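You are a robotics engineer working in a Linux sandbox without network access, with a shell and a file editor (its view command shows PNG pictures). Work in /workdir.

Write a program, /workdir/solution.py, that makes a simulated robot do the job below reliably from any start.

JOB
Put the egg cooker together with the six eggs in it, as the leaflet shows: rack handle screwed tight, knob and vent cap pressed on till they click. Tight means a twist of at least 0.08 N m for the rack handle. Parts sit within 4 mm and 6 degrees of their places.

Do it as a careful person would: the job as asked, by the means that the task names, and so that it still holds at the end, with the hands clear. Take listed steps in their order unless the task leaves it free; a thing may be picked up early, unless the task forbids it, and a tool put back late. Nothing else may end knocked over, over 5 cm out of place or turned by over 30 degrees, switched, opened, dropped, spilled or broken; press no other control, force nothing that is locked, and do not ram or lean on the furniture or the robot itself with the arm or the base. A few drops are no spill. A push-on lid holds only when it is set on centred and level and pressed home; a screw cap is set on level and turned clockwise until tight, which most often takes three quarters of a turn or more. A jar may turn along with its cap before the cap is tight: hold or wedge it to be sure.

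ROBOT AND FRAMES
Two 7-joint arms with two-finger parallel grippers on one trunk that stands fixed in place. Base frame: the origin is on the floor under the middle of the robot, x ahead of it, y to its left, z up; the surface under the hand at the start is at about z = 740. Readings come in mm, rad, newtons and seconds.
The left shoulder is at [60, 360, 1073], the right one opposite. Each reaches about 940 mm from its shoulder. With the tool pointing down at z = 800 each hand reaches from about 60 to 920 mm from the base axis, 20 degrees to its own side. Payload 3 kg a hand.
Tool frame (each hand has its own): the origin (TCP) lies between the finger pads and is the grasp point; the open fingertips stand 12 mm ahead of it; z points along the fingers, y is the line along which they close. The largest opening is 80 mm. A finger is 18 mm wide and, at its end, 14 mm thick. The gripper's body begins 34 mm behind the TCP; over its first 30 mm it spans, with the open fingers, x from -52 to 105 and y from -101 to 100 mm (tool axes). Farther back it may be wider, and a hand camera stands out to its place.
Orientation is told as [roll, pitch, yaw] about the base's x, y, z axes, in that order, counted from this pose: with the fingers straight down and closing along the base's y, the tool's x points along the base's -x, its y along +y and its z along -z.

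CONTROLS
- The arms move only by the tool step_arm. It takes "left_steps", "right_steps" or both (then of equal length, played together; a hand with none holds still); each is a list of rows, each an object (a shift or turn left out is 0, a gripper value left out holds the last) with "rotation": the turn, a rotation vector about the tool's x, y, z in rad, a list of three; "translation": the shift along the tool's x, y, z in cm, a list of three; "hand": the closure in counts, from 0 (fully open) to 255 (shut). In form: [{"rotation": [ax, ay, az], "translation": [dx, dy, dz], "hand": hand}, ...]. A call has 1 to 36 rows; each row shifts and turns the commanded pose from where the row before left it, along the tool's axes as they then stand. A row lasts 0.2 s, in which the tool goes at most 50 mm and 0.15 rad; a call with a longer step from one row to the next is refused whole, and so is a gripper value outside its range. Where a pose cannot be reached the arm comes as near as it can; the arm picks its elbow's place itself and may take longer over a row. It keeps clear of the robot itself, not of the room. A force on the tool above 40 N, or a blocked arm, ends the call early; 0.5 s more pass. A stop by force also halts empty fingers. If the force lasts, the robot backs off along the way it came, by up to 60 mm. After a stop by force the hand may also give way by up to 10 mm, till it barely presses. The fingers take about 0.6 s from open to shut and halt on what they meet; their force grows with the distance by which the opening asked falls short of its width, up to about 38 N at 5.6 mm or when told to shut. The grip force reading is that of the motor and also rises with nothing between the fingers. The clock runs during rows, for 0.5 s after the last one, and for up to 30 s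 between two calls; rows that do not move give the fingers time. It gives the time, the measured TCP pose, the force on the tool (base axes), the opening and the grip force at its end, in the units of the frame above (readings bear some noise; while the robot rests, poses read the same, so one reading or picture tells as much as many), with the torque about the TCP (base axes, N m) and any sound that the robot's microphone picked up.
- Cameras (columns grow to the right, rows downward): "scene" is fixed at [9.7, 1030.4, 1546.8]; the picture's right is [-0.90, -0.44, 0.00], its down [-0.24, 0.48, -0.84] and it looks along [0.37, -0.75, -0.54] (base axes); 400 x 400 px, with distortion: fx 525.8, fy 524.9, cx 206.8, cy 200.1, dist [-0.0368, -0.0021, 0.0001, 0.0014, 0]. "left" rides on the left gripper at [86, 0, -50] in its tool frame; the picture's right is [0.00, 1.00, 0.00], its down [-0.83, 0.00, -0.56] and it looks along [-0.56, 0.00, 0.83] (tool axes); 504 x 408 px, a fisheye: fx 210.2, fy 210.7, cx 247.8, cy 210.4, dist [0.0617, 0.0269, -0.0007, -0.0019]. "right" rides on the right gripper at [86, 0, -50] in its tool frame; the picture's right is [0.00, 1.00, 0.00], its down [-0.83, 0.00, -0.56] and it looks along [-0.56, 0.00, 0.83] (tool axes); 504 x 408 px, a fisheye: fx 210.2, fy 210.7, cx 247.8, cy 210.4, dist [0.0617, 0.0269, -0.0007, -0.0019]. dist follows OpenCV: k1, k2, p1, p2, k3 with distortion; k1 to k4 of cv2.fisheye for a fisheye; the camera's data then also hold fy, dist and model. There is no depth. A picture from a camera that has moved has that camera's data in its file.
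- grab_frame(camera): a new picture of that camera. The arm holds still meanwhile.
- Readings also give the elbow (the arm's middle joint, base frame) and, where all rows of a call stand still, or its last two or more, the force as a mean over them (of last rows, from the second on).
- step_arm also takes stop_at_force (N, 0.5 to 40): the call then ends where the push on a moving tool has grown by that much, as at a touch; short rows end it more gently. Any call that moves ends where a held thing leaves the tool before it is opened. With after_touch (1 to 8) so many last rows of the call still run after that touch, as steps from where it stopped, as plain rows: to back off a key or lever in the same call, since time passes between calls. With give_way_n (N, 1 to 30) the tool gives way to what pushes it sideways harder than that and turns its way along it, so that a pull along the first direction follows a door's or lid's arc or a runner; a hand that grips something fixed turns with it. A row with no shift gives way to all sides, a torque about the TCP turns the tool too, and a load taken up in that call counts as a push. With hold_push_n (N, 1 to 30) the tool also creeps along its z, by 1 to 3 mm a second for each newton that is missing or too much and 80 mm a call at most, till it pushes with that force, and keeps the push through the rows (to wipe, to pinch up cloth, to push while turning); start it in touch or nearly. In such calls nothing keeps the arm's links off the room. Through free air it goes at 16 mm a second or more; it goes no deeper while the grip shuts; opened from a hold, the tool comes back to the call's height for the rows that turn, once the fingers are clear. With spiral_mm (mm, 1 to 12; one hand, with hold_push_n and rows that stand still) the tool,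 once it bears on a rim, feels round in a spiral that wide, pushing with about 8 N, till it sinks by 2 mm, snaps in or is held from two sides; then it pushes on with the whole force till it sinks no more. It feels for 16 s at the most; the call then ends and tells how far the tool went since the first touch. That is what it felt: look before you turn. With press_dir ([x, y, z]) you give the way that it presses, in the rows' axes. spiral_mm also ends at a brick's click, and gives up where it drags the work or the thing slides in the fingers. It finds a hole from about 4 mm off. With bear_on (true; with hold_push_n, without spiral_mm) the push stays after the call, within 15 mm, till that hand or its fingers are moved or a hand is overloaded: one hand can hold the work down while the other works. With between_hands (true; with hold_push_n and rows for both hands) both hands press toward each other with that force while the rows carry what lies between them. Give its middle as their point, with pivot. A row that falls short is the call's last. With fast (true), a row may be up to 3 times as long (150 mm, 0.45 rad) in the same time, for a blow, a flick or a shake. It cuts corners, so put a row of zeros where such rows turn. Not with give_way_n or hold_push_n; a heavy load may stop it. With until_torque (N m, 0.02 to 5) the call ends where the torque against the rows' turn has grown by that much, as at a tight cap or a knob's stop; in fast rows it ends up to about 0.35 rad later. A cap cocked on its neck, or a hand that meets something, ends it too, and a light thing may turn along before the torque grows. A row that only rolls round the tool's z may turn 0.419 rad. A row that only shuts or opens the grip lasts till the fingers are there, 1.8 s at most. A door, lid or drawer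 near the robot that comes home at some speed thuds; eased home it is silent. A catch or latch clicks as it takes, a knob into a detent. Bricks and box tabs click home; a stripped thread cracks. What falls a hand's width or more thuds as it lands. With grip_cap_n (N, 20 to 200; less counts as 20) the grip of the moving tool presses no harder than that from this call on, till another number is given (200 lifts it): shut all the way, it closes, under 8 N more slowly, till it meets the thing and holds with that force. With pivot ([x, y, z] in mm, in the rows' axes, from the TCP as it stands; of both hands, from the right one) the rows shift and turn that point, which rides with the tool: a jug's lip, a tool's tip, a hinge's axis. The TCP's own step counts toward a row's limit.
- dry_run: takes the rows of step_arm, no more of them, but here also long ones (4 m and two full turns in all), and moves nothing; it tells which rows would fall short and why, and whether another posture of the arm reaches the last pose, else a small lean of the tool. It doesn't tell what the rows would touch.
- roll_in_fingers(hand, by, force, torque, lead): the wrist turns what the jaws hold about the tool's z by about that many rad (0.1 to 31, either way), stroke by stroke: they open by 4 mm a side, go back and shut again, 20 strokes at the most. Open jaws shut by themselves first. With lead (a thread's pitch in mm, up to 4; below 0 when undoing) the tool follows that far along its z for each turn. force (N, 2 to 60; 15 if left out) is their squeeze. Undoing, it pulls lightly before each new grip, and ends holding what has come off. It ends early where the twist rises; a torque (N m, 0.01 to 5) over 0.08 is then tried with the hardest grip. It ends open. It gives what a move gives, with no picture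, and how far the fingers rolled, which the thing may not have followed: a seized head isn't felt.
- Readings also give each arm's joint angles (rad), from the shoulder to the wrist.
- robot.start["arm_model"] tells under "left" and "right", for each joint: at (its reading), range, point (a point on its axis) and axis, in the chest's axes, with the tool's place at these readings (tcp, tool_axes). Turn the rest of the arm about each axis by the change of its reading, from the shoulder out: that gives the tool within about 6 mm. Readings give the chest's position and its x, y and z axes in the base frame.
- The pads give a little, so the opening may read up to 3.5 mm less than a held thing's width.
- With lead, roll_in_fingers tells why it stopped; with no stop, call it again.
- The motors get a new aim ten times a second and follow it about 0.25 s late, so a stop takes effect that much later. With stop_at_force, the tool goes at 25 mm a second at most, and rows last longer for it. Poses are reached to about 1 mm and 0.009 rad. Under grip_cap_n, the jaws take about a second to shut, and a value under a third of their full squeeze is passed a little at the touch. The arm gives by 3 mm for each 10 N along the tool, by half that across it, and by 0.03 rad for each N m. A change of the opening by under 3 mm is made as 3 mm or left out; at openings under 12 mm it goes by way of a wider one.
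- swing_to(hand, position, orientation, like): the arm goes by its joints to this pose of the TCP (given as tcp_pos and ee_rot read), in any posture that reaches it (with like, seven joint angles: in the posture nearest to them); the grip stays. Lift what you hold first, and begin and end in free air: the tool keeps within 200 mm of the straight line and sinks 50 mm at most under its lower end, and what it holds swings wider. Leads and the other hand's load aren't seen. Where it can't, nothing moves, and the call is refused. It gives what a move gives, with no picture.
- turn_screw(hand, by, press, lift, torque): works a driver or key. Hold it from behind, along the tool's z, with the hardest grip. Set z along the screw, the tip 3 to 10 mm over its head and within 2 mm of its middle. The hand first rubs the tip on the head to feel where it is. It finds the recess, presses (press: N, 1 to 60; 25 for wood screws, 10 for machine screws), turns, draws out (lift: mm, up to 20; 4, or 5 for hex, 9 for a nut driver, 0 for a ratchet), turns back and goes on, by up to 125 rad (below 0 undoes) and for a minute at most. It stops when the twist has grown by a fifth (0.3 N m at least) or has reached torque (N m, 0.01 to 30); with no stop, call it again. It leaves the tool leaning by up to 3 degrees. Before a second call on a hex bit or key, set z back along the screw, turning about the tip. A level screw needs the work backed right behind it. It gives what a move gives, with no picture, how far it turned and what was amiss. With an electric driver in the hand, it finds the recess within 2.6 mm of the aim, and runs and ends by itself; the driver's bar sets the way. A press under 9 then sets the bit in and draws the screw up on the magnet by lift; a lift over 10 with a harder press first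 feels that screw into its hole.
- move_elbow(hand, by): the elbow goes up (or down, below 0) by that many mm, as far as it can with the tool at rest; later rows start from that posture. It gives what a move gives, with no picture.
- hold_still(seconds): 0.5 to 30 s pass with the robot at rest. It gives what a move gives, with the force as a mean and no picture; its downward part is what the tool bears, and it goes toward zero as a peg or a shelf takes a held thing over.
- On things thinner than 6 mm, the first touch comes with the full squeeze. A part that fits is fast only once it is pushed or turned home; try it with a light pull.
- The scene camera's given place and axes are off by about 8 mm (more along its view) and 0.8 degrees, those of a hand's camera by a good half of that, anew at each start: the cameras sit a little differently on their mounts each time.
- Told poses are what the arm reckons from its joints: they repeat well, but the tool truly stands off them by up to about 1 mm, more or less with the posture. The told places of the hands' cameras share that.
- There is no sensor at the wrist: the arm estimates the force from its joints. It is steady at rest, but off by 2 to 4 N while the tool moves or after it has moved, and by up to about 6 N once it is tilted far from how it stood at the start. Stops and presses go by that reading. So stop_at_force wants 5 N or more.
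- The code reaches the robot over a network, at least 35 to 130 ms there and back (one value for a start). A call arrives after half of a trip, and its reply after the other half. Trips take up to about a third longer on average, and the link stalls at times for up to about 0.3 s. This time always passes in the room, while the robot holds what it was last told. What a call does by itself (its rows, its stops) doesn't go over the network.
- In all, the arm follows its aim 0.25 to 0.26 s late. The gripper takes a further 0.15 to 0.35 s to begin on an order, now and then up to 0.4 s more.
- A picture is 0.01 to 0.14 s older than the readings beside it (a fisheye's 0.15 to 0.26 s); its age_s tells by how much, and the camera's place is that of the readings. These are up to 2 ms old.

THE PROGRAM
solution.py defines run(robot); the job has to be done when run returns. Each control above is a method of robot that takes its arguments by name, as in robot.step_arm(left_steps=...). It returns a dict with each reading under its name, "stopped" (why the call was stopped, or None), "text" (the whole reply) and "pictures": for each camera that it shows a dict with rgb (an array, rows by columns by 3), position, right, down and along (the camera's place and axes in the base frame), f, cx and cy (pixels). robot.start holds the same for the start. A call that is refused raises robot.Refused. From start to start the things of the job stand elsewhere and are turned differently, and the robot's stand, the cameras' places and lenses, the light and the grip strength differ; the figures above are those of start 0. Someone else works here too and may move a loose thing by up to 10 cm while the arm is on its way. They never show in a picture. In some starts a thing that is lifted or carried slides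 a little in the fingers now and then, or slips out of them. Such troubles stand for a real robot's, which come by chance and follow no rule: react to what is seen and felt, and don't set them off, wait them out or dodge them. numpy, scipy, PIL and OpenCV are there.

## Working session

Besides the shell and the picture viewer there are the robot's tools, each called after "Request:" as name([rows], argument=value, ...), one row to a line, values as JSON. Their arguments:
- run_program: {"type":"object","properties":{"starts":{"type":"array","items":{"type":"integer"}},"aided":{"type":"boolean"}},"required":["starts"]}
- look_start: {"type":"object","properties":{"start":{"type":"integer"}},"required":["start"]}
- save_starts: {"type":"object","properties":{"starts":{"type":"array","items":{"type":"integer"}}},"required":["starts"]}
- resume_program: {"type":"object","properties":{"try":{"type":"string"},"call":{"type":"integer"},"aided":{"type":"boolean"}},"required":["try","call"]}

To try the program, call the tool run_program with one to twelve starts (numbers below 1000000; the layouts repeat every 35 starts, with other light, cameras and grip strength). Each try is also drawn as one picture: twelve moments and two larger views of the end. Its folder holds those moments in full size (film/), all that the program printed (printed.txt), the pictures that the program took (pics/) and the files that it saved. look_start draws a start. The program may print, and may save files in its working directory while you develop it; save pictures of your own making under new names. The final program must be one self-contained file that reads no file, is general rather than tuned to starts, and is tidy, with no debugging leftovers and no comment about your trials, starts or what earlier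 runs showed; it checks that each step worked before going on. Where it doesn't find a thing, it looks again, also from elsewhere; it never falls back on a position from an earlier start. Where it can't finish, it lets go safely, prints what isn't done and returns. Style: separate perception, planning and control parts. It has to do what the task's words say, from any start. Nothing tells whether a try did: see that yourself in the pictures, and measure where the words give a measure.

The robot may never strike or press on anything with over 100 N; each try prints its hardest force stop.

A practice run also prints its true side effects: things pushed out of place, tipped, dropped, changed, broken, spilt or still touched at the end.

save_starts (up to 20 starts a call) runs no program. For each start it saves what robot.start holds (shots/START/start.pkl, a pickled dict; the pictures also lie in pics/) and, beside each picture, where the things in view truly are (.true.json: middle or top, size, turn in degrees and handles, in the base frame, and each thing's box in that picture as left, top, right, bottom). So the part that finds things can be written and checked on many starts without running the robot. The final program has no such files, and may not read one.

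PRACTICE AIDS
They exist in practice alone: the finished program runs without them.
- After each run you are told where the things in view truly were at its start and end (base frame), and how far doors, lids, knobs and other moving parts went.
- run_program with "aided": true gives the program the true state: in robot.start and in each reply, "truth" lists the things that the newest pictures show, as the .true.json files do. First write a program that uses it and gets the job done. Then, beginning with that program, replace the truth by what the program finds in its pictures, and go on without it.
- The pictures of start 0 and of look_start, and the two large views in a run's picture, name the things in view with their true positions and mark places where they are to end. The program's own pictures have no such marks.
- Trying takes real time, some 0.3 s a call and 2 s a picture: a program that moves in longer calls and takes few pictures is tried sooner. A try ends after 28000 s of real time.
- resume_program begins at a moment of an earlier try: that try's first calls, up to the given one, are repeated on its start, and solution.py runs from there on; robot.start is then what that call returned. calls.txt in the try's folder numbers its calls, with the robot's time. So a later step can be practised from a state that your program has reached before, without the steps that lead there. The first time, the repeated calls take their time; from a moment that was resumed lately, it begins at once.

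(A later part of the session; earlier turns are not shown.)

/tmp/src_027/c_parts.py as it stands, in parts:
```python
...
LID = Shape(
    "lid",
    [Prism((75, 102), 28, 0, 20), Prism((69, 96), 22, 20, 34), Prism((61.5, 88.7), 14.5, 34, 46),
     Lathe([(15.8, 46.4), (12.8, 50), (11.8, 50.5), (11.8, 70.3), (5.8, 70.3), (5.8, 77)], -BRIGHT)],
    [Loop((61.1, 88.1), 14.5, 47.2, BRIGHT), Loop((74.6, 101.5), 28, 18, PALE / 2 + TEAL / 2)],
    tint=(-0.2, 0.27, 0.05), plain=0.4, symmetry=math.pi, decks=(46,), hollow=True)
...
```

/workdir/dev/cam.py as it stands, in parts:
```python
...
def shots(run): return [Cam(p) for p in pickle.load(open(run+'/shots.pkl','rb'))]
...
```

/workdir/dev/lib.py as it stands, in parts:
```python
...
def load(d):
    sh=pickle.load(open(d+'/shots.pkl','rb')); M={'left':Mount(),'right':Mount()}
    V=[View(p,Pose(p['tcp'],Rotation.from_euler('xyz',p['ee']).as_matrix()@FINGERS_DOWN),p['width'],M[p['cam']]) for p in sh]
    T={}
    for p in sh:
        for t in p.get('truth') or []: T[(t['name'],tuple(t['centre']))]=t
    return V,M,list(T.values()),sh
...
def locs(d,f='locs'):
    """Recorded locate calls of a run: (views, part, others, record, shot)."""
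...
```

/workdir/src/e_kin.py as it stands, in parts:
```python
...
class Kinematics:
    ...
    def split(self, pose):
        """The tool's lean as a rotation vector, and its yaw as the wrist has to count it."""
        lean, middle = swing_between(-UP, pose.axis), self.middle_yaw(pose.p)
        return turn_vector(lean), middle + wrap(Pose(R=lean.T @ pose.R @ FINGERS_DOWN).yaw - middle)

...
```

Request:
run_program(starts=[127,111,145,146,147,148,149,150,151,152,153,162])

```text
start 127: the program ran to its end; ended at 1154 s after 458 calls; force stops 0; side effects: none; picture: runs/029_start127/film.png
truly, at the start (base frame, mm): egg cooker base middle [611.0, -54.0, 768.0], turned -90.0 degrees; egg rack middle [525.0, 217.0, 765.0], turned -89.0 degrees; fresh egg middle [535.0, -276.0, 772.0], turned -102.0 degrees; fresh egg middle [606.0, -291.0, 772.0], turned -102.0 degrees; fresh egg middle [522.0, -337.0, 772.0], turned -102.0 degrees; fresh egg middle [593.0, -352.0, 772.0], turned -102.0 degrees; fresh egg middle [509.0, -397.0, 772.0], turned -102.0 degrees; fresh egg middle [580.0, -412.0, 772.0], turned -102.0 degrees; upper tier middle [738.0, 214.0, 799.0], turned 89.0 degrees; poaching cup middle [790.0, 43.0, 756.0], turned -94.0 degrees; poaching cup middle [767.0, -60.0, 756.0], turned -90.0 degrees; poaching cup middle [814.0, -145.0, 756.0], turned 100.0 degrees; poaching cup middle [883.0, -275.0, 756.0], turned 104.0 degrees; cooker lid middle [737.0, -322.0, 778.0], turned -88.0 degrees; water beaker middle [844.0, -39.0, 773.0], turned -166.0 degrees; rack handle middle [568.0, -196.0, 752.0], turned 159.0 degrees
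truly, at the end (base frame, mm): egg cooker base middle [612.0, -54.0, 768.0], turned -90.0 degrees; egg rack middle [645.0, -52.0, 805.0], turned -89.0 degrees; fresh egg middle [610.0, -52.0, 813.0], turned 21.0 degrees; fresh egg middle [609.0, 8.0, 813.0], turned -35.0 degrees; fresh egg middle [681.0, -112.0, 813.0], turned -27.0 degrees; fresh egg middle [610.0, -112.0, 813.0], turned -25.0 degrees; upper tier middle [643.0, -54.0, 847.0], turned 90.0 degrees; poaching cup middle [612.0, -5.0, 878.0], turned 119.0 degrees; poaching cup middle [676.0, -105.0, 878.0], turned 5.0 degrees; poaching cup middle [676.0, -4.0, 878.0], turned 101.0 degrees; poaching cup middle [611.0, -105.0, 878.0], turned -37.0 degrees; cooker lid middle [643.0, -54.0, 914.0], turned -90.0 degrees; water beaker middle [530.0, -94.0, 787.0], turned -116.0 degrees; steam vent cap middle [643.0, -54.0, 954.0], turned -120.0 degrees; timer knob middle [533.0, -16.0, 779.0], turned 49.0 degrees; dye box middle [542.0, -505.0, 748.0], turned -2.0 degrees

start 111: the program ran to its end; ended at 744 s after 334 calls; force stops 0; side effects: none; picture: runs/029_start111/film.png
truly, at the start (base frame, mm): egg cooker base middle [590.0, 10.0, 768.0], turned -80.0 degrees; egg rack middle [573.0, 253.0, 765.0], turned -83.0 degrees; fresh egg middle [489.0, -167.0, 768.0], turned 63.0 degrees; fresh egg middle [605.0, -222.0, 772.0], turned -89.0 degrees; fresh egg middle [534.0, -286.0, 772.0], turned -89.0 degrees; fresh egg middle [555.0, -156.0, 768.0], turned 179.0 degrees; fresh egg middle [535.0, -348.0, 772.0], turned -89.0 degrees; fresh egg middle [607.0, -346.0, 772.0], turned -89.0 degrees; upper tier middle [777.0, 251.0, 799.0], turned -8.0 degrees; poaching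 cup middle [859.0, -2.0, 756.0], turned 125.0 degrees; poaching cup middle [771.0, 6.0, 756.0], turned -95.0 degrees; poaching cup middle [770.0, -102.0, 756.0], turned -66.0 degrees; poaching cup middle [867.0, -136.0, 756.0], turned -1.0 degrees; cooker lid middle [737.0, -272.0, 778.0], turned -88.0 degrees; water beaker middle [627.0, -147.0, 773.0], turned -90.0 degrees; rack handle middle [462.0, -247.0, 752.0], turned 155.0 degrees
truly, at the end (base frame, mm): egg cooker base middle [590.0, 10.0, 768.0], turned -79.0 degrees; egg rack middle [622.0, 15.0, 805.0], turned -79.0 degrees; fresh egg middle [656.0, 22.0, 813.0], turned 73.0 degrees; fresh egg middle [576.0, 67.0, 813.0], turned -12.0 degrees; fresh egg middle [668.0, -37.0, 813.0], turned -179.0 degrees; fresh egg middle [599.0, -51.0, 812.0], turned -108.0 degrees; fresh egg middle [588.0, 8.0, 812.0], turned -109.0 degrees; upper tier middle [623.0, 15.0, 847.0], turned -79.0 degrees; poaching cup middle [666.0, -29.0, 878.0], turned 36.0 degrees; poaching cup middle [647.0, 71.0, 878.0], turned -94.0 degrees; poaching cup middle [601.0, -41.0, 878.0], turned -65.0 degrees; poaching cup middle [583.0, 58.0, 878.0], turned 138.0 degrees; cooker lid middle [625.0, 14.0, 914.0], turned -79.0 degrees; water beaker middle [516.0, -44.0, 787.0], turned -89.0 degrees; steam vent cap middle [625.0, 14.0, 954.0], turned 20.0 degrees; timer knob middle [506.0, 33.0, 779.0], turned -30.0 degrees

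start 145: the program ran to its end; ended at 740 s after 324 calls; force stops 0; side effects: none; picture: runs/029_start145/film.png
truly, at the start (base frame, mm): egg cooker base middle [547.0, -60.0, 768.0], turned -90.0 degrees; egg rack middle [489.0, 195.0, 765.0], turned -88.0 degrees; fresh egg middle [483.0, -296.0, 772.0], turned -93.0 degrees; fresh egg middle [555.0, -300.0, 772.0], turned -93.0 degrees; fresh egg middle [480.0, -358.0, 772.0], turned -93.0 degrees; fresh egg middle [552.0, -361.0, 772.0], turned -93.0 degrees; fresh egg middle [477.0, -420.0, 772.0], turned -93.0 degrees; fresh egg middle [549.0, -423.0, 772.0], turned -93.0 degrees; upper tier middle [700.0, 164.0, 799.0], turned -4.0 degrees; poaching cup middle [775.0, 24.0, 756.0], turned -113.0 degrees; poaching cup middle [711.0, -109.0, 756.0], turned 46.0 degrees; poaching cup middle [820.0, -314.0, 756.0], turned 71.0 degrees; poaching cup middle [806.0, -139.0, 756.0], turned -88.0 degrees; cooker lid middle [687.0, -322.0, 778.0], turned -88.0 degrees; water beaker middle [569.0, -222.0, 773.0], turned -93.0 degrees; rack handle middle [514.0, -218.0, 752.0], turned 83.0 degrees
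truly, at the end (base frame, mm): egg cooker base middle [547.0, -60.0, 768.0], turned -90.0 degrees; egg rack middle [579.0, -60.0, 805.0], turned -90.0 degrees; fresh egg middle [615.0, -120.0, 813.0], turned -51.0 degrees; fresh egg middle [545.0, -120.0, 813.0], turned -160.0 degrees; fresh egg middle [544.0, -1.0, 813.0], turned -20.0 degrees; fresh egg middle [544.0, -61.0, 813.0], turned 101.0 degrees; upper tier middle [581.0, -60.0, 847.0], turned -89.0 degrees; poaching cup middle [549.0, -111.0, 878.0], turned -94.0 degrees; poaching cup middle [549.0, -12.0, 878.0], turned 31.0 degrees; poaching cup middle [615.0, -110.0, 878.0], turned 70.0 degrees; poaching cup middle [613.0, -10.0, 878.0], turned -91.0 degrees; cooker lid middle [581.0, -60.0, 914.0], turned -89.0 degrees; water beaker middle [466.0, -100.0, 787.0], turned -92.0 degrees; steam vent cap middle [581.0, -60.0, 954.0], turned -81.0 degrees; timer knob middle [469.0, -22.0, 779.0], turned 58.0 degrees; dye box middle [492.0, -505.0, 748.0], turned -2.0 degrees

start 146: the program ran to its end; ended at 746 s after 332 calls; force stops 0; side effects: none; picture: runs/029_start146/film.png
truly, at the start (base frame, mm): egg cooker base middle [590.0, 10.0, 768.0], turned -80.0 degrees; egg rack middle [573.0, 253.0, 765.0], turned -83.0 degrees; fresh egg middle [489.0, -167.0, 768.0], turned 63.0 degrees; fresh egg middle [605.0, -222.0, 772.0], turned -89.0 degrees; fresh egg middle [534.0, -286.0, 772.0], turned -89.0 degrees; fresh egg middle [555.0, -156.0, 768.0], turned 179.0 degrees; fresh egg middle [535.0, -348.0, 772.0], turned -89.0 degrees; fresh egg middle [607.0, -346.0, 772.0], turned -89.0 degrees; upper tier middle [777.0, 251.0, 799.0], turned -8.0 degrees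; poaching cup middle [859.0, -2.0, 756.0], turned 125.0 degrees; poaching cup middle [771.0, 6.0, 756.0], turned -95.0 degrees; poaching cup middle [770.0, -102.0, 756.0], turned -66.0 degrees; poaching cup middle [867.0, -136.0, 756.0], turned -1.0 degrees; cooker lid middle [737.0, -272.0, 778.0], turned -88.0 degrees; water beaker middle [627.0, -147.0, 773.0], turned -90.0 degrees; rack handle middle [462.0, -247.0, 752.0], turned 155.0 degrees
truly, at the end (base frame, mm): egg cooker base middle [590.0, 10.0, 768.0], turned -80.0 degrees; egg rack middle [622.0, 15.0, 805.0], turned -78.0 degrees; fresh egg middle [656.0, 22.0, 813.0], turned 74.0 degrees; fresh egg middle [588.0, 8.0, 813.0], turned -90.0 degrees; fresh egg middle [669.0, -36.0, 813.0], turned -179.0 degrees; fresh egg middle [576.0, 67.0, 813.0], turned -131.0 degrees; fresh egg middle [600.0, -51.0, 813.0], turned -147.0 degrees; upper tier middle [623.0, 15.0, 847.0], turned -79.0 degrees; poaching cup middle [664.0, -29.0, 878.0], turned 87.0 degrees; poaching cup middle [647.0, 70.0, 878.0], turned -93.0 degrees; poaching cup middle [601.0, -41.0, 878.0], turned -125.0 degrees; poaching cup middle [582.0, 58.0, 878.0], turned 143.0 degrees; cooker lid middle [625.0, 15.0, 914.0], turned -79.0 degrees; water beaker middle [517.0, -44.0, 787.0], turned -89.0 degrees; steam vent cap middle [625.0, 15.0, 954.0], turned 20.0 degrees; timer knob middle [506.0, 33.0, 779.0], turned -32.0 degrees

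start 147: the program ran to its end; ended at 761 s after 339 calls; force stops 0; side effects: none; picture: runs/029_start147/film.png
truly, at the start (base frame, mm): egg cooker base middle [548.0, 40.0, 768.0], turned -90.0 degrees; egg rack middle [500.0, 272.0, 765.0], turned 89.0 degrees; fresh egg middle [508.0, -185.0, 772.0], turned -98.0 degrees; fresh egg middle [579.0, -196.0, 772.0], turned -98.0 degrees; fresh egg middle [499.0, -247.0, 772.0], turned -98.0 degrees; fresh egg middle [571.0, -257.0, 772.0], turned -98.0 degrees; fresh egg middle [490.0, -308.0, 772.0], turned -98.0 degrees; fresh egg middle [562.0, -318.0, 772.0], turned -98.0 degrees; upper tier middle [722.0, 301.0, 799.0], turned -91.0 degrees; poaching cup middle [821.0, -45.0, 756.0], turned -40.0 degrees; poaching cup middle [796.0, 111.0, 756.0], turned 1.0 degrees; poaching cup middle [716.0, 60.0, 756.0], turned -10.0 degrees; poaching cup middle [723.0, -19.0, 756.0], turned -176.0 degrees; cooker lid middle [743.0, -276.0, 778.0], turned 6.0 degrees; water beaker middle [640.0, -115.0, 773.0], turned -74.0 degrees; rack handle middle [430.0, -108.0, 752.0], turned -76.0 degrees
truly, at the end (base frame, mm): egg cooker base middle [547.0, 40.0, 768.0], turned -90.0 degrees; egg rack middle [579.0, 40.0, 805.0], turned 91.0 degrees; fresh egg middle [616.0, -19.0, 813.0], turned -49.0 degrees; fresh egg middle [614.0, 41.0, 813.0], turned -102.0 degrees; fresh egg middle [613.0, 101.0, 813.0], turned -32.0 degrees; fresh egg middle [546.0, -20.0, 812.0], turned -179.0 degrees; fresh egg middle [543.0, 99.0, 813.0], turned -34.0 degrees; fresh egg middle [544.0, 39.0, 813.0], turned 14.0 degrees; upper tier middle [581.0, 40.0, 847.0], turned -90.0 degrees; poaching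 cup middle [549.0, 90.0, 878.0], turned 76.0 degrees; poaching cup middle [614.0, 90.0, 878.0], turned -94.0 degrees; poaching cup middle [549.0, -10.0, 878.0], turned 1.0 degrees; poaching cup middle [615.0, -10.0, 878.0], turned -177.0 degrees; cooker lid middle [581.0, 39.0, 914.0], turned 90.0 degrees; water beaker middle [466.0, -1.0, 787.0], turned -65.0 degrees; steam vent cap middle [581.0, 39.0, 954.0], turned -48.0 degrees

start 148: the program ran to its end; ended at 731 s after 326 calls; force stops 0; side effects: none; picture: runs/029_start148/film.png
truly, at the start (base frame, mm): egg cooker base middle [584.0, 44.0, 768.0], turned -91.0 degrees; egg rack middle [567.0, 287.0, 765.0], turned -95.0 degrees; fresh egg middle [533.0, -183.0, 772.0], turned -94.0 degrees; fresh egg middle [581.0, -104.0, 768.0], turned -88.0 degrees; fresh egg middle [530.0, -245.0, 772.0], turned -94.0 degrees; fresh egg middle [601.0, -249.0, 772.0], turned -94.0 degrees; fresh egg middle [526.0, -307.0, 772.0], turned -94.0 degrees; fresh egg middle [597.0, -311.0, 772.0], turned -94.0 degrees; upper tier middle [739.0, 295.0, 799.0], turned -86.0 degrees; poaching cup middle [756.0, 127.0, 756.0], turned -92.0 degrees; poaching cup middle [767.0, 40.0, 756.0], turned -90.0 degrees; poaching cup middle [806.0, -42.0, 756.0], turned 112.0 degrees; poaching cup middle [854.0, 63.0, 756.0], turned 126.0 degrees; cooker lid middle [776.0, -235.0, 778.0], turned -92.0 degrees; water beaker middle [638.0, -103.0, 773.0], turned -96.0 degrees; rack handle middle [482.0, -111.0, 762.0], turned -103.0 degrees
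truly, at the end (base frame, mm): egg cooker base middle [585.0, 44.0, 768.0], turned -91.0 degrees; egg rack middle [617.0, 44.0, 805.0], turned -90.0 degrees; fresh egg middle [652.0, 43.0, 813.0], turned -77.0 degrees; fresh egg middle [583.0, 44.0, 813.0], turned -175.0 degrees; fresh egg middle [583.0, 104.0, 813.0], turned -145.0 degrees; fresh egg middle [652.0, -17.0, 813.0], turned -27.0 degrees; fresh egg middle [582.0, -16.0, 812.0], turned 0.0 degrees; upper tier middle [618.0, 43.0, 847.0], turned -91.0 degrees; poaching cup middle [652.0, -6.0, 878.0], turned -83.0 degrees; poaching cup middle [652.0, 93.0, 878.0], turned -89.0 degrees; poaching cup middle [587.0, 94.0, 878.0], turned -140.0 degrees; poaching cup middle [584.0, -7.0, 878.0], turned 134.0 degrees; cooker lid middle [619.0, 43.0, 914.0], turned -91.0 degrees; water beaker middle [503.0, 5.0, 787.0], turned -87.0 degrees; steam vent cap middle [619.0, 43.0, 954.0], turned 178.0 degrees; timer knob middle [507.0, 83.0, 779.0], turned 60.0 degrees

start 149: the program ran to its end; ended at 784 s after 344 calls; force stops 0; side effects: none; picture: runs/029_start149/film.png
truly, at the start (base frame, mm): egg cooker base middle [598.0, 40.0, 768.0], turned -90.0 degrees; egg rack middle [529.0, 308.0, 765.0], turned -88.0 degrees; fresh egg middle [580.0, -186.0, 772.0], turned -96.0 degrees; fresh egg middle [651.0, -193.0, 772.0], turned -96.0 degrees; fresh egg middle [574.0, -248.0, 772.0], turned -96.0 degrees; fresh egg middle [646.0, -255.0, 772.0], turned -96.0 degrees; fresh egg middle [568.0, -309.0, 772.0], turned -96.0 degrees; fresh egg middle [640.0, -316.0, 772.0], turned -96.0 degrees; upper tier middle [793.0, 291.0, 799.0], turned 161.0 degrees; poaching cup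 middle [781.0, 121.0, 756.0], turned -89.0 degrees; poaching cup middle [761.0, 29.0, 756.0], turned -85.0 degrees; poaching cup middle [766.0, -62.0, 756.0], turned -87.0 degrees; poaching cup middle [847.0, -75.0, 756.0], turned -98.0 degrees; cooker lid middle [817.0, -228.0, 778.0], turned -88.0 degrees; water beaker middle [598.0, -107.0, 773.0], turned 115.0 degrees; rack handle middle [698.0, -98.0, 752.0], turned 90.0 degrees
truly, at the end (base frame, mm): egg cooker base middle [597.0, 41.0, 768.0], turned -90.0 degrees; egg rack middle [630.0, 40.0, 805.0], turned -89.0 degrees; fresh egg middle [595.0, 40.0, 813.0], turned 27.0 degrees; fresh egg middle [666.0, -20.0, 813.0], turned -55.0 degrees; fresh egg middle [596.0, -20.0, 813.0], turned -176.0 degrees; fresh egg middle [595.0, 100.0, 813.0], turned -34.0 degrees; fresh egg middle [665.0, 41.0, 813.0], turned -105.0 degrees; upper tier middle [631.0, 40.0, 847.0], turned 90.0 degrees; poaching cup middle [599.0, -11.0, 878.0], turned -92.0 degrees; poaching cup middle [664.0, 90.0, 878.0], turned -136.0 degrees; poaching cup middle [599.0, 91.0, 878.0], turned -60.0 degrees; poaching cup middle [665.0, -10.0, 878.0], turned -14.0 degrees; cooker lid middle [633.0, 40.0, 914.0], turned -90.0 degrees; water beaker middle [515.0, 0.0, 787.0], turned 154.0 degrees; steam vent cap middle [633.0, 40.0, 954.0], turned -4.0 degrees; timer knob middle [519.0, 79.0, 779.0], turned 143.0 degrees

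start 150: the program ran to its end; ended at 707 s after 314 calls; force stops 0; side effects: none; picture: runs/029_start150/film.png
truly, at the start (base frame, mm): egg cooker base middle [497.0, -60.0, 768.0], turned -90.0 degrees; egg rack middle [471.0, 229.0, 765.0], turned -115.0 degrees; fresh egg middle [403.0, -285.0, 772.0], turned -83.0 degrees; fresh egg middle [654.0, -63.0, 768.0], turned -63.0 degrees; fresh egg middle [410.0, -347.0, 772.0], turned -83.0 degrees; fresh egg middle [760.0, -295.0, 768.0], turned 8.0 degrees; fresh egg middle [418.0, -408.0, 772.0], turned -83.0 degrees; fresh egg middle [489.0, -400.0, 772.0], turned -83.0 degrees; upper tier middle [713.0, 209.0, 799.0], turned 161.0 degrees; poaching cup middle [663.0, 45.0, 756.0], turned -116.0 degrees; poaching cup middle [753.0, 44.0, 756.0], turned 85.0 degrees; poaching cup middle [660.0, -156.0, 756.0], turned -92.0 degrees; poaching cup middle [781.0, -127.0, 756.0], turned 31.0 degrees; cooker lid middle [638.0, -335.0, 778.0], turned -89.0 degrees; water beaker middle [521.0, -209.0, 773.0], turned -82.0 degrees; rack handle middle [431.0, -206.0, 762.0], turned -96.0 degrees
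truly, at the end (base frame, mm): egg cooker base middle [497.0, -60.0, 768.0], turned -90.0 degrees; egg rack middle [530.0, -60.0, 805.0], turned -89.0 degrees; fresh egg middle [494.0, -1.0, 813.0], turned -46.0 degrees; fresh egg middle [495.0, -61.0, 813.0], turned 67.0 degrees; fresh egg middle [497.0, -121.0, 813.0], turned 22.0 degrees; fresh egg middle [565.0, -59.0, 812.0], turned 32.0 degrees; fresh egg middle [567.0, -119.0, 813.0], turned -3.0 degrees; upper tier middle [530.0, -61.0, 847.0], turned 90.0 degrees; poaching cup middle [563.0, -10.0, 878.0], turned -114.0 degrees; poaching cup middle [563.0, -110.0, 878.0], turned 85.0 degrees; poaching cup middle [497.0, -10.0, 878.0], turned -72.0 degrees; poaching cup middle [499.0, -111.0, 878.0], turned 32.0 degrees; cooker lid middle [530.0, -62.0, 914.0], turned -90.0 degrees; water beaker middle [416.0, -100.0, 787.0], turned -122.0 degrees; steam vent cap middle [530.0, -62.0, 954.0], turned -95.0 degrees; timer knob middle [419.0, -22.0, 779.0], turned 91.0 degrees

start 151: the program ran to its end; ended at 703 s after 316 calls; force stops 0; side effects: none; picture: runs/029_start151/film.png
truly, at the start (base frame, mm): egg cooker base middle [548.0, 40.0, 768.0], turned -90.0 degrees; egg rack middle [509.0, 314.0, 765.0], turned -11.0 degrees; fresh egg middle [399.0, -146.0, 768.0], turned -13.0 degrees; fresh egg middle [544.0, -179.0, 772.0], turned -86.0 degrees; fresh egg middle [477.0, -246.0, 772.0], turned -86.0 degrees; fresh egg middle [549.0, -241.0, 772.0], turned -86.0 degrees; fresh egg middle [416.0, -304.0, 768.0], turned -173.0 degrees; fresh egg middle [553.0, -302.0, 772.0], turned -86.0 degrees; upper tier middle [753.0, 292.0, 799.0], turned -101.0 degrees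; poaching cup middle [727.0, 113.0, 756.0], turned -92.0 degrees; poaching cup middle [836.0, -210.0, 756.0], turned -157.0 degrees; poaching cup middle [817.0, 48.0, 756.0], turned -81.0 degrees; poaching cup middle [836.0, -90.0, 756.0], turned -89.0 degrees; cooker lid middle [687.0, -222.0, 778.0], turned -88.0 degrees; water beaker middle [698.0, 35.0, 773.0], turned 178.0 degrees; rack handle middle [495.0, -105.0, 762.0], turned -94.0 degrees
truly, at the end (base frame, mm): egg cooker base middle [547.0, 40.0, 768.0], turned -90.0 degrees; egg rack middle [580.0, 39.0, 805.0], turned -89.0 degrees; fresh egg middle [615.0, 40.0, 813.0], turned 18.0 degrees; fresh egg middle [543.0, 98.0, 812.0], turned -28.0 degrees; fresh egg middle [616.0, -20.0, 813.0], turned -51.0 degrees; fresh egg middle [545.0, 38.0, 812.0], turned 31.0 degrees; fresh egg middle [546.0, -22.0, 813.0], turned -157.0 degrees; upper tier middle [580.0, 40.0, 847.0], turned -90.0 degrees; poaching cup middle [547.0, 90.0, 878.0], turned -73.0 degrees; poaching cup middle [548.0, -11.0, 878.0], turned -155.0 degrees; poaching cup middle [613.0, -11.0, 878.0], turned -101.0 degrees; poaching cup middle [613.0, 91.0, 878.0], turned -79.0 degrees; cooker lid middle [580.0, 40.0, 914.0], turned -90.0 degrees; water beaker middle [466.0, -1.0, 787.0], turned 178.0 degrees; steam vent cap middle [580.0, 40.0, 954.0], turned -88.0 degrees; timer knob middle [469.0, 78.0, 779.0], turned 27.0 degrees

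start 152: the program ran to its end; ended at 704 s after 318 calls; force stops 0; side effects: none; picture: runs/029_start152/film.png
truly, at the start (base frame, mm): egg cooker base middle [497.0, 41.0, 768.0], turned -90.0 degrees; egg rack middle [482.0, 299.0, 765.0], turned -93.0 degrees; fresh egg middle [413.0, -166.0, 772.0], turned -84.0 degrees; fresh egg middle [666.0, -70.0, 768.0], turned 26.0 degrees; fresh egg middle [420.0, -228.0, 772.0], turned -84.0 degrees; fresh egg middle [491.0, -221.0, 772.0], turned -84.0 degrees; fresh egg middle [426.0, -290.0, 772.0], turned -84.0 degrees; fresh egg middle [498.0, -282.0, 772.0], turned -84.0 degrees; upper tier middle [657.0, 280.0, 799.0], turned -92.0 degrees; poaching cup middle [667.0, 130.0, 756.0], turned -90.0 degrees; poaching cup middle [768.0, -102.0, 756.0], turned 180.0 degrees; poaching cup middle [673.0, 14.0, 756.0], turned 165.0 degrees; poaching cup middle [786.0, -5.0, 756.0], turned 27.0 degrees; cooker lid middle [672.0, -244.0, 778.0], turned -9.0 degrees; water beaker middle [589.0, -99.0, 773.0], turned -177.0 degrees; rack handle middle [407.0, -95.0, 762.0], turned -90.0 degrees
truly, at the end (base frame, mm): egg cooker base middle [497.0, 40.0, 768.0], turned -90.0 degrees; egg rack middle [530.0, 40.0, 805.0], turned -89.0 degrees; fresh egg middle [566.0, -20.0, 813.0], turned -49.0 degrees; fresh egg middle [565.0, 40.0, 812.0], turned 30.0 degrees; fresh egg middle [495.0, 100.0, 812.0], turned -30.0 degrees; fresh egg middle [496.0, -20.0, 813.0], turned -19.0 degrees; fresh egg middle [495.0, 40.0, 813.0], turned 18.0 degrees; upper tier middle [531.0, 41.0, 847.0], turned -90.0 degrees; poaching cup middle [562.0, -8.0, 878.0], turned -87.0 degrees; poaching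 cup middle [498.0, -8.0, 878.0], turned 180.0 degrees; poaching cup middle [564.0, 91.0, 878.0], turned 162.0 degrees; poaching cup middle [499.0, 92.0, 878.0], turned 143.0 degrees; cooker lid middle [532.0, 42.0, 914.0], turned -90.0 degrees; water beaker middle [416.0, 1.0, 787.0], turned -147.0 degrees; steam vent cap middle [532.0, 42.0, 954.0], turned 154.0 degrees; timer knob middle [419.0, 78.0, 779.0], turned -125.0 degrees

start 153: the program ran to its end; ended at 814 s after 371 calls; force stops 0; side effects: none; picture: runs/029_start153/film.png
truly, at the start (base frame, mm): egg cooker base middle [547.0, -110.0, 768.0], turned -90.0 degrees; egg rack middle [493.0, 155.0, 765.0], turned -91.0 degrees; fresh egg middle [457.0, -326.0, 772.0], turned -96.0 degrees; fresh egg middle [529.0, -333.0, 772.0], turned -96.0 degrees; fresh egg middle [451.0, -388.0, 772.0], turned -96.0 degrees; fresh egg middle [523.0, -395.0, 772.0], turned -96.0 degrees; fresh egg middle [445.0, -450.0, 772.0], turned -96.0 degrees; fresh egg middle [517.0, -457.0, 772.0], turned -96.0 degrees; upper tier middle [720.0, 144.0, 799.0], turned 13.0 degrees; poaching cup middle [725.0, -7.0, 756.0], turned -107.0 degrees; poaching cup middle [706.0, -91.0, 756.0], turned -90.0 degrees; poaching cup middle [732.0, -202.0, 756.0], turned -80.0 degrees; poaching cup middle [812.0, -94.0, 756.0], turned -90.0 degrees; cooker lid middle [714.0, -375.0, 778.0], turned -89.0 degrees; water beaker middle [591.0, -257.0, 773.0], turned -87.0 degrees; rack handle middle [524.0, -255.0, 752.0], turned 158.0 degrees
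truly, at the end (base frame, mm): egg cooker base middle [548.0, -108.0, 768.0], turned -90.0 degrees; egg rack middle [580.0, -109.0, 805.0], turned -89.0 degrees; fresh egg middle [615.0, -168.0, 813.0], turned -47.0 degrees; fresh egg middle [545.0, -109.0, 813.0], turned 80.0 degrees; fresh egg middle [545.0, -169.0, 813.0], turned -166.0 degrees; fresh egg middle [544.0, -49.0, 813.0], turned -13.0 degrees; upper tier middle [582.0, -107.0, 847.0], turned 90.0 degrees; poaching cup middle [550.0, -58.0, 878.0], turned -101.0 degrees; poaching cup middle [614.0, -157.0, 878.0], turned 65.0 degrees; poaching cup middle [549.0, -158.0, 878.0], turned -84.0 degrees; poaching cup middle [615.0, -56.0, 878.0], turned -93.0 degrees; cooker lid middle [583.0, -107.0, 914.0], turned -90.0 degrees; water beaker middle [467.0, -148.0, 787.0], turned -125.0 degrees; steam vent cap middle [583.0, -107.0, 954.0], turned -107.0 degrees; timer knob middle [469.0, -70.0, 779.0], turned 171.0 degrees; dye box middle [492.0, -555.0, 748.0], turned -2.0 degrees

start 162: the program ran to its end; ended at 1371 s after 568 calls; force stops 0; side effects: none; picture: runs/029_start162/film.png
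truly, at the start (base frame, mm): egg cooker base middle [611.0, -54.0, 768.0], turned -90.0 degrees; egg rack middle [525.0, 217.0, 765.0], turned -89.0 degrees; fresh egg middle [535.0, -276.0, 772.0], turned -102.0 degrees; fresh egg middle [606.0, -291.0, 772.0], turned -102.0 degrees; fresh egg middle [522.0, -337.0, 772.0], turned -102.0 degrees; fresh egg middle [593.0, -352.0, 772.0], turned -102.0 degrees; fresh egg middle [509.0, -397.0, 772.0], turned -102.0 degrees; fresh egg middle [580.0, -412.0, 772.0], turned -102.0 degrees; upper tier middle [738.0, 214.0, 799.0], turned 89.0 degrees; poaching cup middle [790.0, 42.0, 756.0], turned -94.0 degrees; poaching cup middle [767.0, -60.0, 756.0], turned -90.0 degrees; poaching cup middle [814.0, -146.0, 756.0], turned 100.0 degrees; poaching cup middle [883.0, -275.0, 756.0], turned 104.0 degrees; cooker lid middle [737.0, -322.0, 778.0], turned -88.0 degrees; water beaker middle [844.0, -39.0, 773.0], turned -166.0 degrees; rack handle middle [568.0, -196.0, 752.0], turned 159.0 degrees
truly, at the end (base frame, mm): egg cooker base middle [611.0, -54.0, 768.0], turned -90.0 degrees; egg rack middle [643.0, -53.0, 805.0], turned -89.0 degrees; fresh egg middle [677.0, 8.0, 812.0], turned -30.0 degrees; fresh egg middle [607.0, 6.0, 813.0], turned 112.0 degrees; fresh egg middle [608.0, -54.0, 813.0], turned 20.0 degrees; fresh egg middle [680.0, -112.0, 813.0], turned -51.0 degrees; fresh egg middle [610.0, -114.0, 813.0], turned -109.0 degrees; upper tier middle [644.0, -55.0, 847.0], turned 90.0 degrees; poaching cup middle [676.0, -5.0, 878.0], turned -69.0 degrees; poaching cup middle [677.0, -106.0, 878.0], turned 5.0 degrees; poaching cup middle [611.0, -106.0, 878.0], turned 100.0 degrees; poaching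 cup middle [612.0, -4.0, 878.0], turned -111.0 degrees; cooker lid middle [644.0, -55.0, 914.0], turned -90.0 degrees; water beaker middle [530.0, -95.0, 787.0], turned -175.0 degrees; steam vent cap middle [644.0, -55.0, 954.0], turned -109.0 degrees; timer knob middle [533.0, -16.0, 779.0], turned -1.0 degrees
```

```bash
cd /workdir && cat > dev/bias.py <<'E'
exec(open('/workdir/dev/lib.py').read())
T={127:((612,-54,-90),(645,-52),(643,-54),(643,-54)),111:((590,10,-79),(622,15),(623,15),(625,14)),145:((547,-60,-90),(579,-60),(581,-60),(581,-60)),146:((590,10,-80),(622,15),(623,15),(625,15)),
147:((547,40,-90),(579,40),(581,40),(581,39)),148:((585,44,-91),(617,44),(618,43),(619,43)),149:((597,41,-90),(630,40),(631,40),(633,40)),150:((497,-60,-90),(530,-60),(530,-61),(530,-62)),
151:((547,40,-90),(580,39),(580,40),(580,40)),152:((497,40,-90),(530,40),(531,41),(532,42)),153:((548,-108,-90),(580,-109),(582,-107),(583,-107)),162:((611,-54,-90),(643,-53),(644,-55),(644,-55))}
for s,(b,r,t,l) in T.items():
    d='/workdir/runs/029_start%d'%s; Ls=[L for L in pickle.load(open(d+'/locs.pkl','rb')) if L['views']]; sh=pickle.load(open(d+'/shots.pkl','rb'))
    c=np.array(b[:2])+32.5*np.array([np.cos(np.radians(b[2]+90)),np.sin(np.radians(b[2]+90))])
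    get=lambda L,n:[p for m,p,R in L['parts'] if m==n][0]
    name=lambda L:L['parts'][L['i']][0]
    i=next(i for i,L in enumerate(Ls) if name(L)=='upper tier' and get(L,'upper tier')[2]>775 and np.linalg.norm(get(L,'upper tier')[:2]-c)<10)
    j=max(i for i,L in enumerate(Ls) if name(L)=='upper tier')
    f=lambda v:'(%4.1f %4.1f)'%tuple(v[:2])
    print(s,sh[Ls[i]['views'][0][0]]['cam'][0],'TIER true',f(t-c),'base before',f(get(Ls[i-1],'base')[:2]-c),'after',f(get(Ls[i],'base')[:2]-c),'tier held-true',f(get(Ls[i],'upper tier')[:2]-t),'seen-true',f(get(Ls[i+1],'upper tier')[:2]-t),
      '| LID',sh[Ls[j]['views'][0][0]]['cam'][0],f(l-c),'tier before',f(get(Ls[j],'upper tier')[:2]-t),'after',f(get(Ls[j+1],'upper tier')[:2]-t),'lid held-true',f(get(Ls[j+1],'lid')[:2]-l),'seen-true',f(get(Ls[j+2],'lid')[:2]-l))
E
OMP_NUM_THREADS=1 python3 dev/bias.py; grep -c "TROUBLE" runs/029_*/log.txt | tr '\n' ' '; grep -h "leant\|blocked" runs/029_*/log.txt | cut -c1-200;  grep -h "pressed" runs/029_*/log.txt | tr '\n' ' '
```

```text
127 l TIER true (-1.5  0.0) base before ( 0.2 -1.4) after ( 0.2 -1.4) tier held-true ( 2.3 -1.5) seen-true ( 1.9 -1.3) | LID r (-1.5  0.0) tier before ( 0.8 -0.7) after ( 1.5  0.2) lid held-true ( 1.4  0.9) seen-true ( 1.1  0.8)
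111 l TIER true ( 1.1 -1.2) base before ( 0.2 -0.2) after ( 0.2 -0.2) tier held-true (-1.2  0.9) seen-true (-1.0  1.5) | LID r ( 3.1 -2.2) tier before ( 0.3 -0.2) after ( 0.3 -0.2) lid held-true (-1.0  0.1) seen-true (-0.5  0.1)
145 l TIER true ( 1.5  0.0) base before ( 2.0  0.1) after ( 2.0  0.1) tier held-true ( 1.0  0.4) seen-true ( 0.8  0.7) | LID r ( 1.5  0.0) tier before (-1.1  0.7) after ( 0.2  1.1) lid held-true (-0.0  1.2) seen-true ( 0.6  0.5)
146 l TIER true ( 1.0 -0.6) base before ( 0.5  0.6) after ( 0.5  0.6) tier held-true (-0.8  0.6) seen-true (-0.7  0.9) | LID r ( 3.0 -0.6) tier before ( 0.5 -0.5) after ( 1.3 -0.2) lid held-true (-0.5 -0.8) seen-true ( 0.5 -0.1)
147 l TIER true ( 1.5  0.0) base before (-1.3  0.2) after (-0.7  0.3) tier held-true (-1.8  0.1) seen-true (-1.2 -0.2) | LID r ( 1.5 -1.0) tier before (-0.9 -0.3) after (-0.9 -0.3) lid held-true (-0.2  0.9) seen-true (-0.1  1.5)
148 l TIER true ( 0.5 -0.4) base before ( 0.4 -0.7) after (-0.1 -1.3) tier held-true (-0.6 -1.0) seen-true (-0.4 -1.4) | LID r ( 1.5 -0.4) tier before ( 0.0 -1.7) after ( 1.8 -2.8) lid held-true ( 0.4 -2.5) seen-true ( 0.8 -2.8)
149 l TIER true ( 1.5 -1.0) base before (-1.1  0.3) after (-1.1  0.3) tier held-true (-2.3  0.5) seen-true (-2.2  1.1) | LID r ( 3.5 -1.0) tier before (-0.1 -0.2) after ( 0.7  1.1) lid held-true (-1.0  0.5) seen-true (-1.3  0.7)
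150 l TIER true ( 0.5 -1.0) base before (-0.6 -0.5) after (-0.6 -0.5) tier held-true (-0.8  0.3) seen-true (-1.2  0.5) | LID r ( 0.5 -2.0) tier before ( 0.6  1.0) after ( 0.6  1.0) lid held-true ( 0.5  1.5) seen-true ( 1.2  0.5)
151 l TIER true ( 0.5  0.0) base before (-0.6 -0.3) after (-0.2 -0.1) tier held-true (-0.7  0.1) seen-true (-0.3 -0.1) | LID r ( 0.5  0.0) tier before ( 0.8 -0.7) after ( 0.8 -0.7) lid held-true ( 1.0 -0.1) seen-true ( 0.7  0.2)
152 l TIER true ( 1.5  1.0) base before (-2.2 -0.4) after ( 0.5  0.0) tier held-true (-0.7 -1.2) seen-true (-0.5 -1.8) | LID r ( 2.5  2.0) tier before (-0.5 -1.8) after (-0.5 -1.8) lid held-true (-1.1 -2.2) seen-true (-1.6 -1.6)
153 l TIER true ( 1.5  1.0) base before ( 0.3 -0.1) after ( 1.3  0.0) tier held-true ( 0.2 -1.4) seen-true ( 0.3 -1.4) | LID r ( 2.5  1.0) tier before ( 4.2 -0.7) after ( 4.2 -0.7) lid held-true ( 1.9 -0.1) seen-true ( 1.2 -1.0)
162 l TIER true ( 0.5 -1.0) base before ( 0.8  0.6) after ( 0.8  0.6) tier held-true ( 0.0  1.4) seen-true (-0.2  1.7) | LID r ( 0.5 -1.0) tier before (-0.6 -0.7) after (-0.6 -0.7) lid held-true (-0.4 -0.9) seen-true (-1.1 -0.6)
runs/029_start111/log.txt:0 runs/029_start127/log.txt:2 runs/029_start145/log.txt:1 runs/029_start146/log.txt:0 runs/029_start147/log.txt:0 runs/029_start148/log.txt:0 runs/029_start149/log.txt:0 runs/029_start150/log.txt:0 runs/029_start151/log.txt:0 runs/029_start152/log.txt:0 runs/029_start153/log.txt:2 runs/029_start162/log.txt:8 >   pressed True [ 0.9 -1.  -1.6] >   pressed True [0.4 1.  0.1] >   pressed True [ 1.2  0.3 -0.1] >   pressed True [ 0.6  0.6 -0.4] >   pressed True [0.7 0.2 0. ] >   pressed True [-0.3 -0.2  0.1] >   pressed True [ 0.7 -0.3 -0.4] >   pressed True [ 0.4  0.3 -0.5] >   pressed True [1.4 0.1 0.1] >   pressed True [0.4 0.4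 0.1] >   pressed True [ 0.  -0.3  0.2] >   pressed True [-0.   0.1  0.1] >   pressed True [ 0.9  0.5 -0.5] >   pressed True [ 0.7 -1.2 -2.7] >   pressed True [ 0.4  0.2 -0.3] >   pressed True [ 0.7 -0.1 -0.4] >   pressed True [ 0.8 -0.4 -1.2] >   pressed True [ 0.5  0.2 -0.3] >   pressed True [0.7 0.4 0.1] >   pressed True [ 0.8 -0.8  0.5] >   pressed True [0.5 0.6 0.1] >   pressed True [ 0.3 -0.6 -0.2] >   pressed True [ 2.  -0.6 -1. ] >   pressed True [ 0.9  1.3 -2.8] 
```

```bash
cd /workdir && cat src/c_parts.py; for n in "rack" "upper tier" "lid" "poaching cup" "egg" "water beaker" "timer knob" "rack handle"; do echo -n "$n: "; grep -h "SEATED $n True" runs/02[679]_*/log.txt | sed 's/.*\[//; s/\].*//' | python3 -c "
import sys,numpy as np
a=np.array([[float(x) for x in l.split()] for l in sys.stdin]); print(len(a),a.mean(0).round(2),a.std(0).round(2))"; done; grep -n "^def \|^class " src/d_see.py src/d_see2.py src/d_see3.py
```

```text
# -----------------------------------------------------------------------------
# The cooker's parts and the hand.  A part's y axis runs along its long side;
# the base's control panel lies on its -x side.
# -----------------------------------------------------------------------------

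WELL, SHAFT = (-114.0, -40.0), (-111.0, 38.0)
EGG_HOLES = [(x, y) for y in (0, -60, 60) for x in (35, -35)]
EGG_ROCKS = 7.5  # an egg in its hole rocks about a point this far under its middle
EGG_TAPER = 0.04  # by which share an egg is wider toward its foot, and narrower toward its tip
CUP_HOLES = [(x, y) for x in (32.7, -32.7) for y in (-50, 50)]


def lip(z0, z1):
    """The low wall round the top of the base and of the tier."""
    return ([Prism((2, 82), 1, z0, z1, (x, 0)) for x in (-69, 69)]
            + [Prism((55, 2), 1, z0, z1, (0, y)) for y in (-96, 96)]
            + [Prism(3, 3, z0, z1, (x, y)) for x in (-63, 63) for y in (-90, 90)])


def egg_profile():
    angles = np.linspace(0.15, math.pi - 0.15, 15)
    return list(zip(21.3 * np.sin(angles) * (1 + EGG_TAPER * np.cos(angles)), 28 - 28.05 * np.cos(angles)))


BASE = Shape(
    "base",
    [Prism((77, 104), 31, 0, 40.5), Prism((40, 74.5), 12.5, 0, 28, (-102.3, 0)), *lip(40, 56),
     Prism((5, 75), 1, 40, 47.5, (-72, 0)), Lathe([(2.8, 28), (2.8, 39)], -BRIGHT, SHAFT)],
    [Loop((66.6, 93.5), 20, 56, -BRIGHT), Loop((66.6, 93.5), 20, 40.7, BRIGHT),
     Loop((76.6, 103.4), 31, 47.6, BRIGHT + PALE / 2, keep=lambda p: p[:, 0] > -60),
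     Loop((40, 74.1), 12.5, 28, BRIGHT + PALE / 2, (-101.6, 0), keep=lambda p: p[:, 0] < -84),
     circle(16.5, 28, -BRIGHT, WELL)],
    tint=(-0.15, 0.29, 0.3), symmetry=2 * math.pi, decks=(14, 28, 40))
RACK = Shape(
    "rack",
    [Prism((65, 92), 18, 0, 15), Lathe([(7.8, 19), (7.8, 41)], -BRIGHT), Lathe([(3, 41), (3, 51)], -TEAL)],
    [Loop((64.7, 91.5), 18, 19.6, TEAL + BRIGHT), *(circle(18.5, 19.6, -BRIGHT, at) for at in EGG_HOLES),
     *(circle(16, 15, -TEAL, at) for at in EGG_HOLES)],
    tint=(-0.67, 0.29, -0.15), symmetry=math.pi, decks=(5, 12, 19), bulk=[Prism((65, 92), 18, 0, 19)])
TIER = Shape(
    "upper tier",
    [Prism((75, 102), 28, 0, 88), *lip(88, 96), Lathe([(7.8, 88), (7.8, 118)], -BRIGHT)],
    [Loop((66.2, 93.1), 20, 96, -BRIGHT), Loop((74.5, 101.4), 28, 88, BRIGHT),
     *(circle(24.9, 88, -BRIGHT, at) for at in CUP_HOLES)],
    tint=(-0.14, 0.2, 0.15), symmetry=math.pi, decks=(74, 88), hollow=True)
LID = Shape(
    "lid",
    [Prism((75, 102), 28, 0, 20), Prism((69, 96), 22, 20, 34), Prism((61.5, 88.7), 14.5, 34, 46),
     Lathe([(15.8, 46.4), (12.8, 50), (11.8, 50.5), (11.8, 70.3), (5.8, 70.3), (5.8, 77)], -BRIGHT)],
    [Loop((61.1, 88.1), 14.5, 47.2, BRIGHT), Loop((74.6, 101.5), 28, 18, PALE / 2 + TEAL / 2)],
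    tint=(-0.2, 0.27, 0.05), plain=0.4, symmetry=math.pi, decks=(46,), hollow=True)
CUP = Shape("poaching cup", [Lathe([(19.3, 0), (21.5, 13.5), (27.5, 13.5), (28.3, 32)], RED)],
            [circle(25.8, 32, -BRIGHT)], tint=(0.39, -0.38, -0.6), fallen=(58.7, 87.5, 180))
KNOB = Shape("timer knob", [Lathe([(14.5, 0), (13, 18)], -BRIGHT)], [circle(3, 0, -BRIGHT)],
             tint=(-0.15, 0.19, -0.75), plain=0.55, fallen=(94.8, 180))
CAP = Shape("vent cap", [Lathe([(11.8, 0), (11.8, 12.4), (9.8, 14.7)], RED)], [circle(5.8, 0, -BRIGHT)],
            tint=(0.67, 0.13, -0.37), plain=0.6, fallen=(90, 180))
BEAKER = Shape("water beaker", [Lathe([(12.6, 0), (17, 66)], ANY)],
               [circle(14.6, 66, -BRIGHT), circle(17.2, 66, BRIGHT)],
               tint=(-0.08, 0.14, -0.3), plain=0.45, fallen=(86.2,))
EGG = Shape("egg", [Lathe(egg_profile(), ANY)], tint=(0.02, -0.04, -0.1), plain=0.62, tilts=(0, 87))
HANDLE = Shape("rack handle", [Lathe([(7.9, 0), (6.8, 26.8), (13.7, 31.6), (13.7, 41.6), (12, 44)], ANY)],
               [circle(11.9, 44, BRIGHT)], tint=(-0.68, 0.23, -0.35), tilts=(0, 79), fallen=(180,))
LEAFLET = Shape("leaflet", [Prism((153, 210), 1, 0, 2)],
                [Loop((148.5, 210), 1, 2, BRIGHT + PALE, (-4.5, 0), keep=lambda p: p[:, 0] > 85, spacing=6)],
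                tint=(-0.16, 0.23, 0.25), symmetry=2 * math.pi, tilts=(60,))

# The hand in the tool's axes.
CAMERA = np.array([86.0, 0.0, -50.0])
PALM = Prism((19, 101), 6, -60, -34)
HAND_BODY = [PALM, Prism((26, 102), 8, -106, -60), Prism((17, 18), 1, -80, -42, (-37, 0)),
             Prism((16, 18), 1, -82, -47, (89, 0)), Prism((26, 8), 1, -96, -68, (50, 0))]
# The edges of the dark pads of the fully open fingers, as the hand's camera sees them.
PADS = Shape("pads", [PALM], [Line(*np.multiply(line, (1, side, 1)), -BRIGHT) for side in (-1, 1) for line in (
    ((9, 41, 9), (9, 47, 9), (0, 0, 1)), ((9, 49, 7), (9, 49, -4), (0, 1, 0)),
    ((7, 49, -5.3), (-5, 49, -5.3), (0, 0, -1)), ((-9.5, 41, -5.3), (-9.5, 47, -5.3), (-1, 0, 0)))])


def finger_solids(opening):
    sections = (((9, 7), 7, -8, 12), ((9.5, 7), 12, -19, -8), ((10.5, 10), 16, -34, -19))
    return [Prism(half, 1, z0, z1, (0, side * (opening / 2 + out)))
            for side in (-1, 1) for half, out, z0, z1 in sections]
rack: 36 [ 0.38 -0.12 -0.16] [0.36 0.46 0.38]
upper tier: 35 [ 0.29 -0.26  1.12] [0.41 0.43 0.43]
lid: 34 [ 0.21 -0.11 -0.02] [0.67 0.49 0.33]
poaching cup: 139 [ 0.3  -0.11 -0.13] [0.7  0.64 0.47]
egg: 221 [0.13 0.1  0.06] [0.46 0.59 0.58]
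water beaker: 36 [-0.16  0.02  0.14] [0.51 0.42 0.44]
timer knob: 36 [-0.17 -0.14  0.29] [1.22 1.16 1.45]
rack handle: 36 [ 0.19 -0.05  3.53] [0.69 0.93 1.03]
src/d_see.py:6:class Mount:
src/d_see.py:14:class View:
src/d_see.py:98:class EdgeMatch:
src/d_see2.py:6:def fit(views, parts, doubts, others=(), spans=(5, 3, 2), calibrate=False):
src/d_see2.py:45:def doubt(shift, angle, axes=np.eye(3)):
src/d_see3.py:3:def learn_table_tint(views):
src/d_see3.py:13:def likeness(tints, shape, shaded=False):
src/d_see3.py:21:def colour_of(views, part, others):
src/d_see3.py:29:def edge_support(views, part, others):
src/d_see3.py:43:def exposure(views, part, others):
src/d_see3.py:50:def support(views, part, others, shaded=False):
src/d_see3.py:59:def novelty(views, part, others):
src/d_see3.py:79:def roundness(views, egg, others):
src/d_see3.py:94:def pointedness(views, egg, others):
src/d_see3.py:112:def snap(views, part, others, reach, axes=np.eye(3)[:2], fineness=12, width=1):
src/d_see3.py:124:class TopView:
src/d_see3.py:214:def sliding(shape, slack, rise=0):
src/d_see3.py:219:def on_table(shape, slack):
src/d_see3.py:224:def tumbled(shape):
src/d_see3.py:229:def rocking(lever, angle, slack):
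src/d_see3.py:236:def search(top, shape, others, count=1, floor=0, fallen=False):
src/d_see3.py:257:def best_finds(finds, others):
src/d_see3.py:266:def attitudes(part):
src/d_see3.py:274:def rests(part):
src/d_see3.py:281:def identify(views, guess, others):
src/d_see3.py:309:def map_table(views, parts, cells):
```

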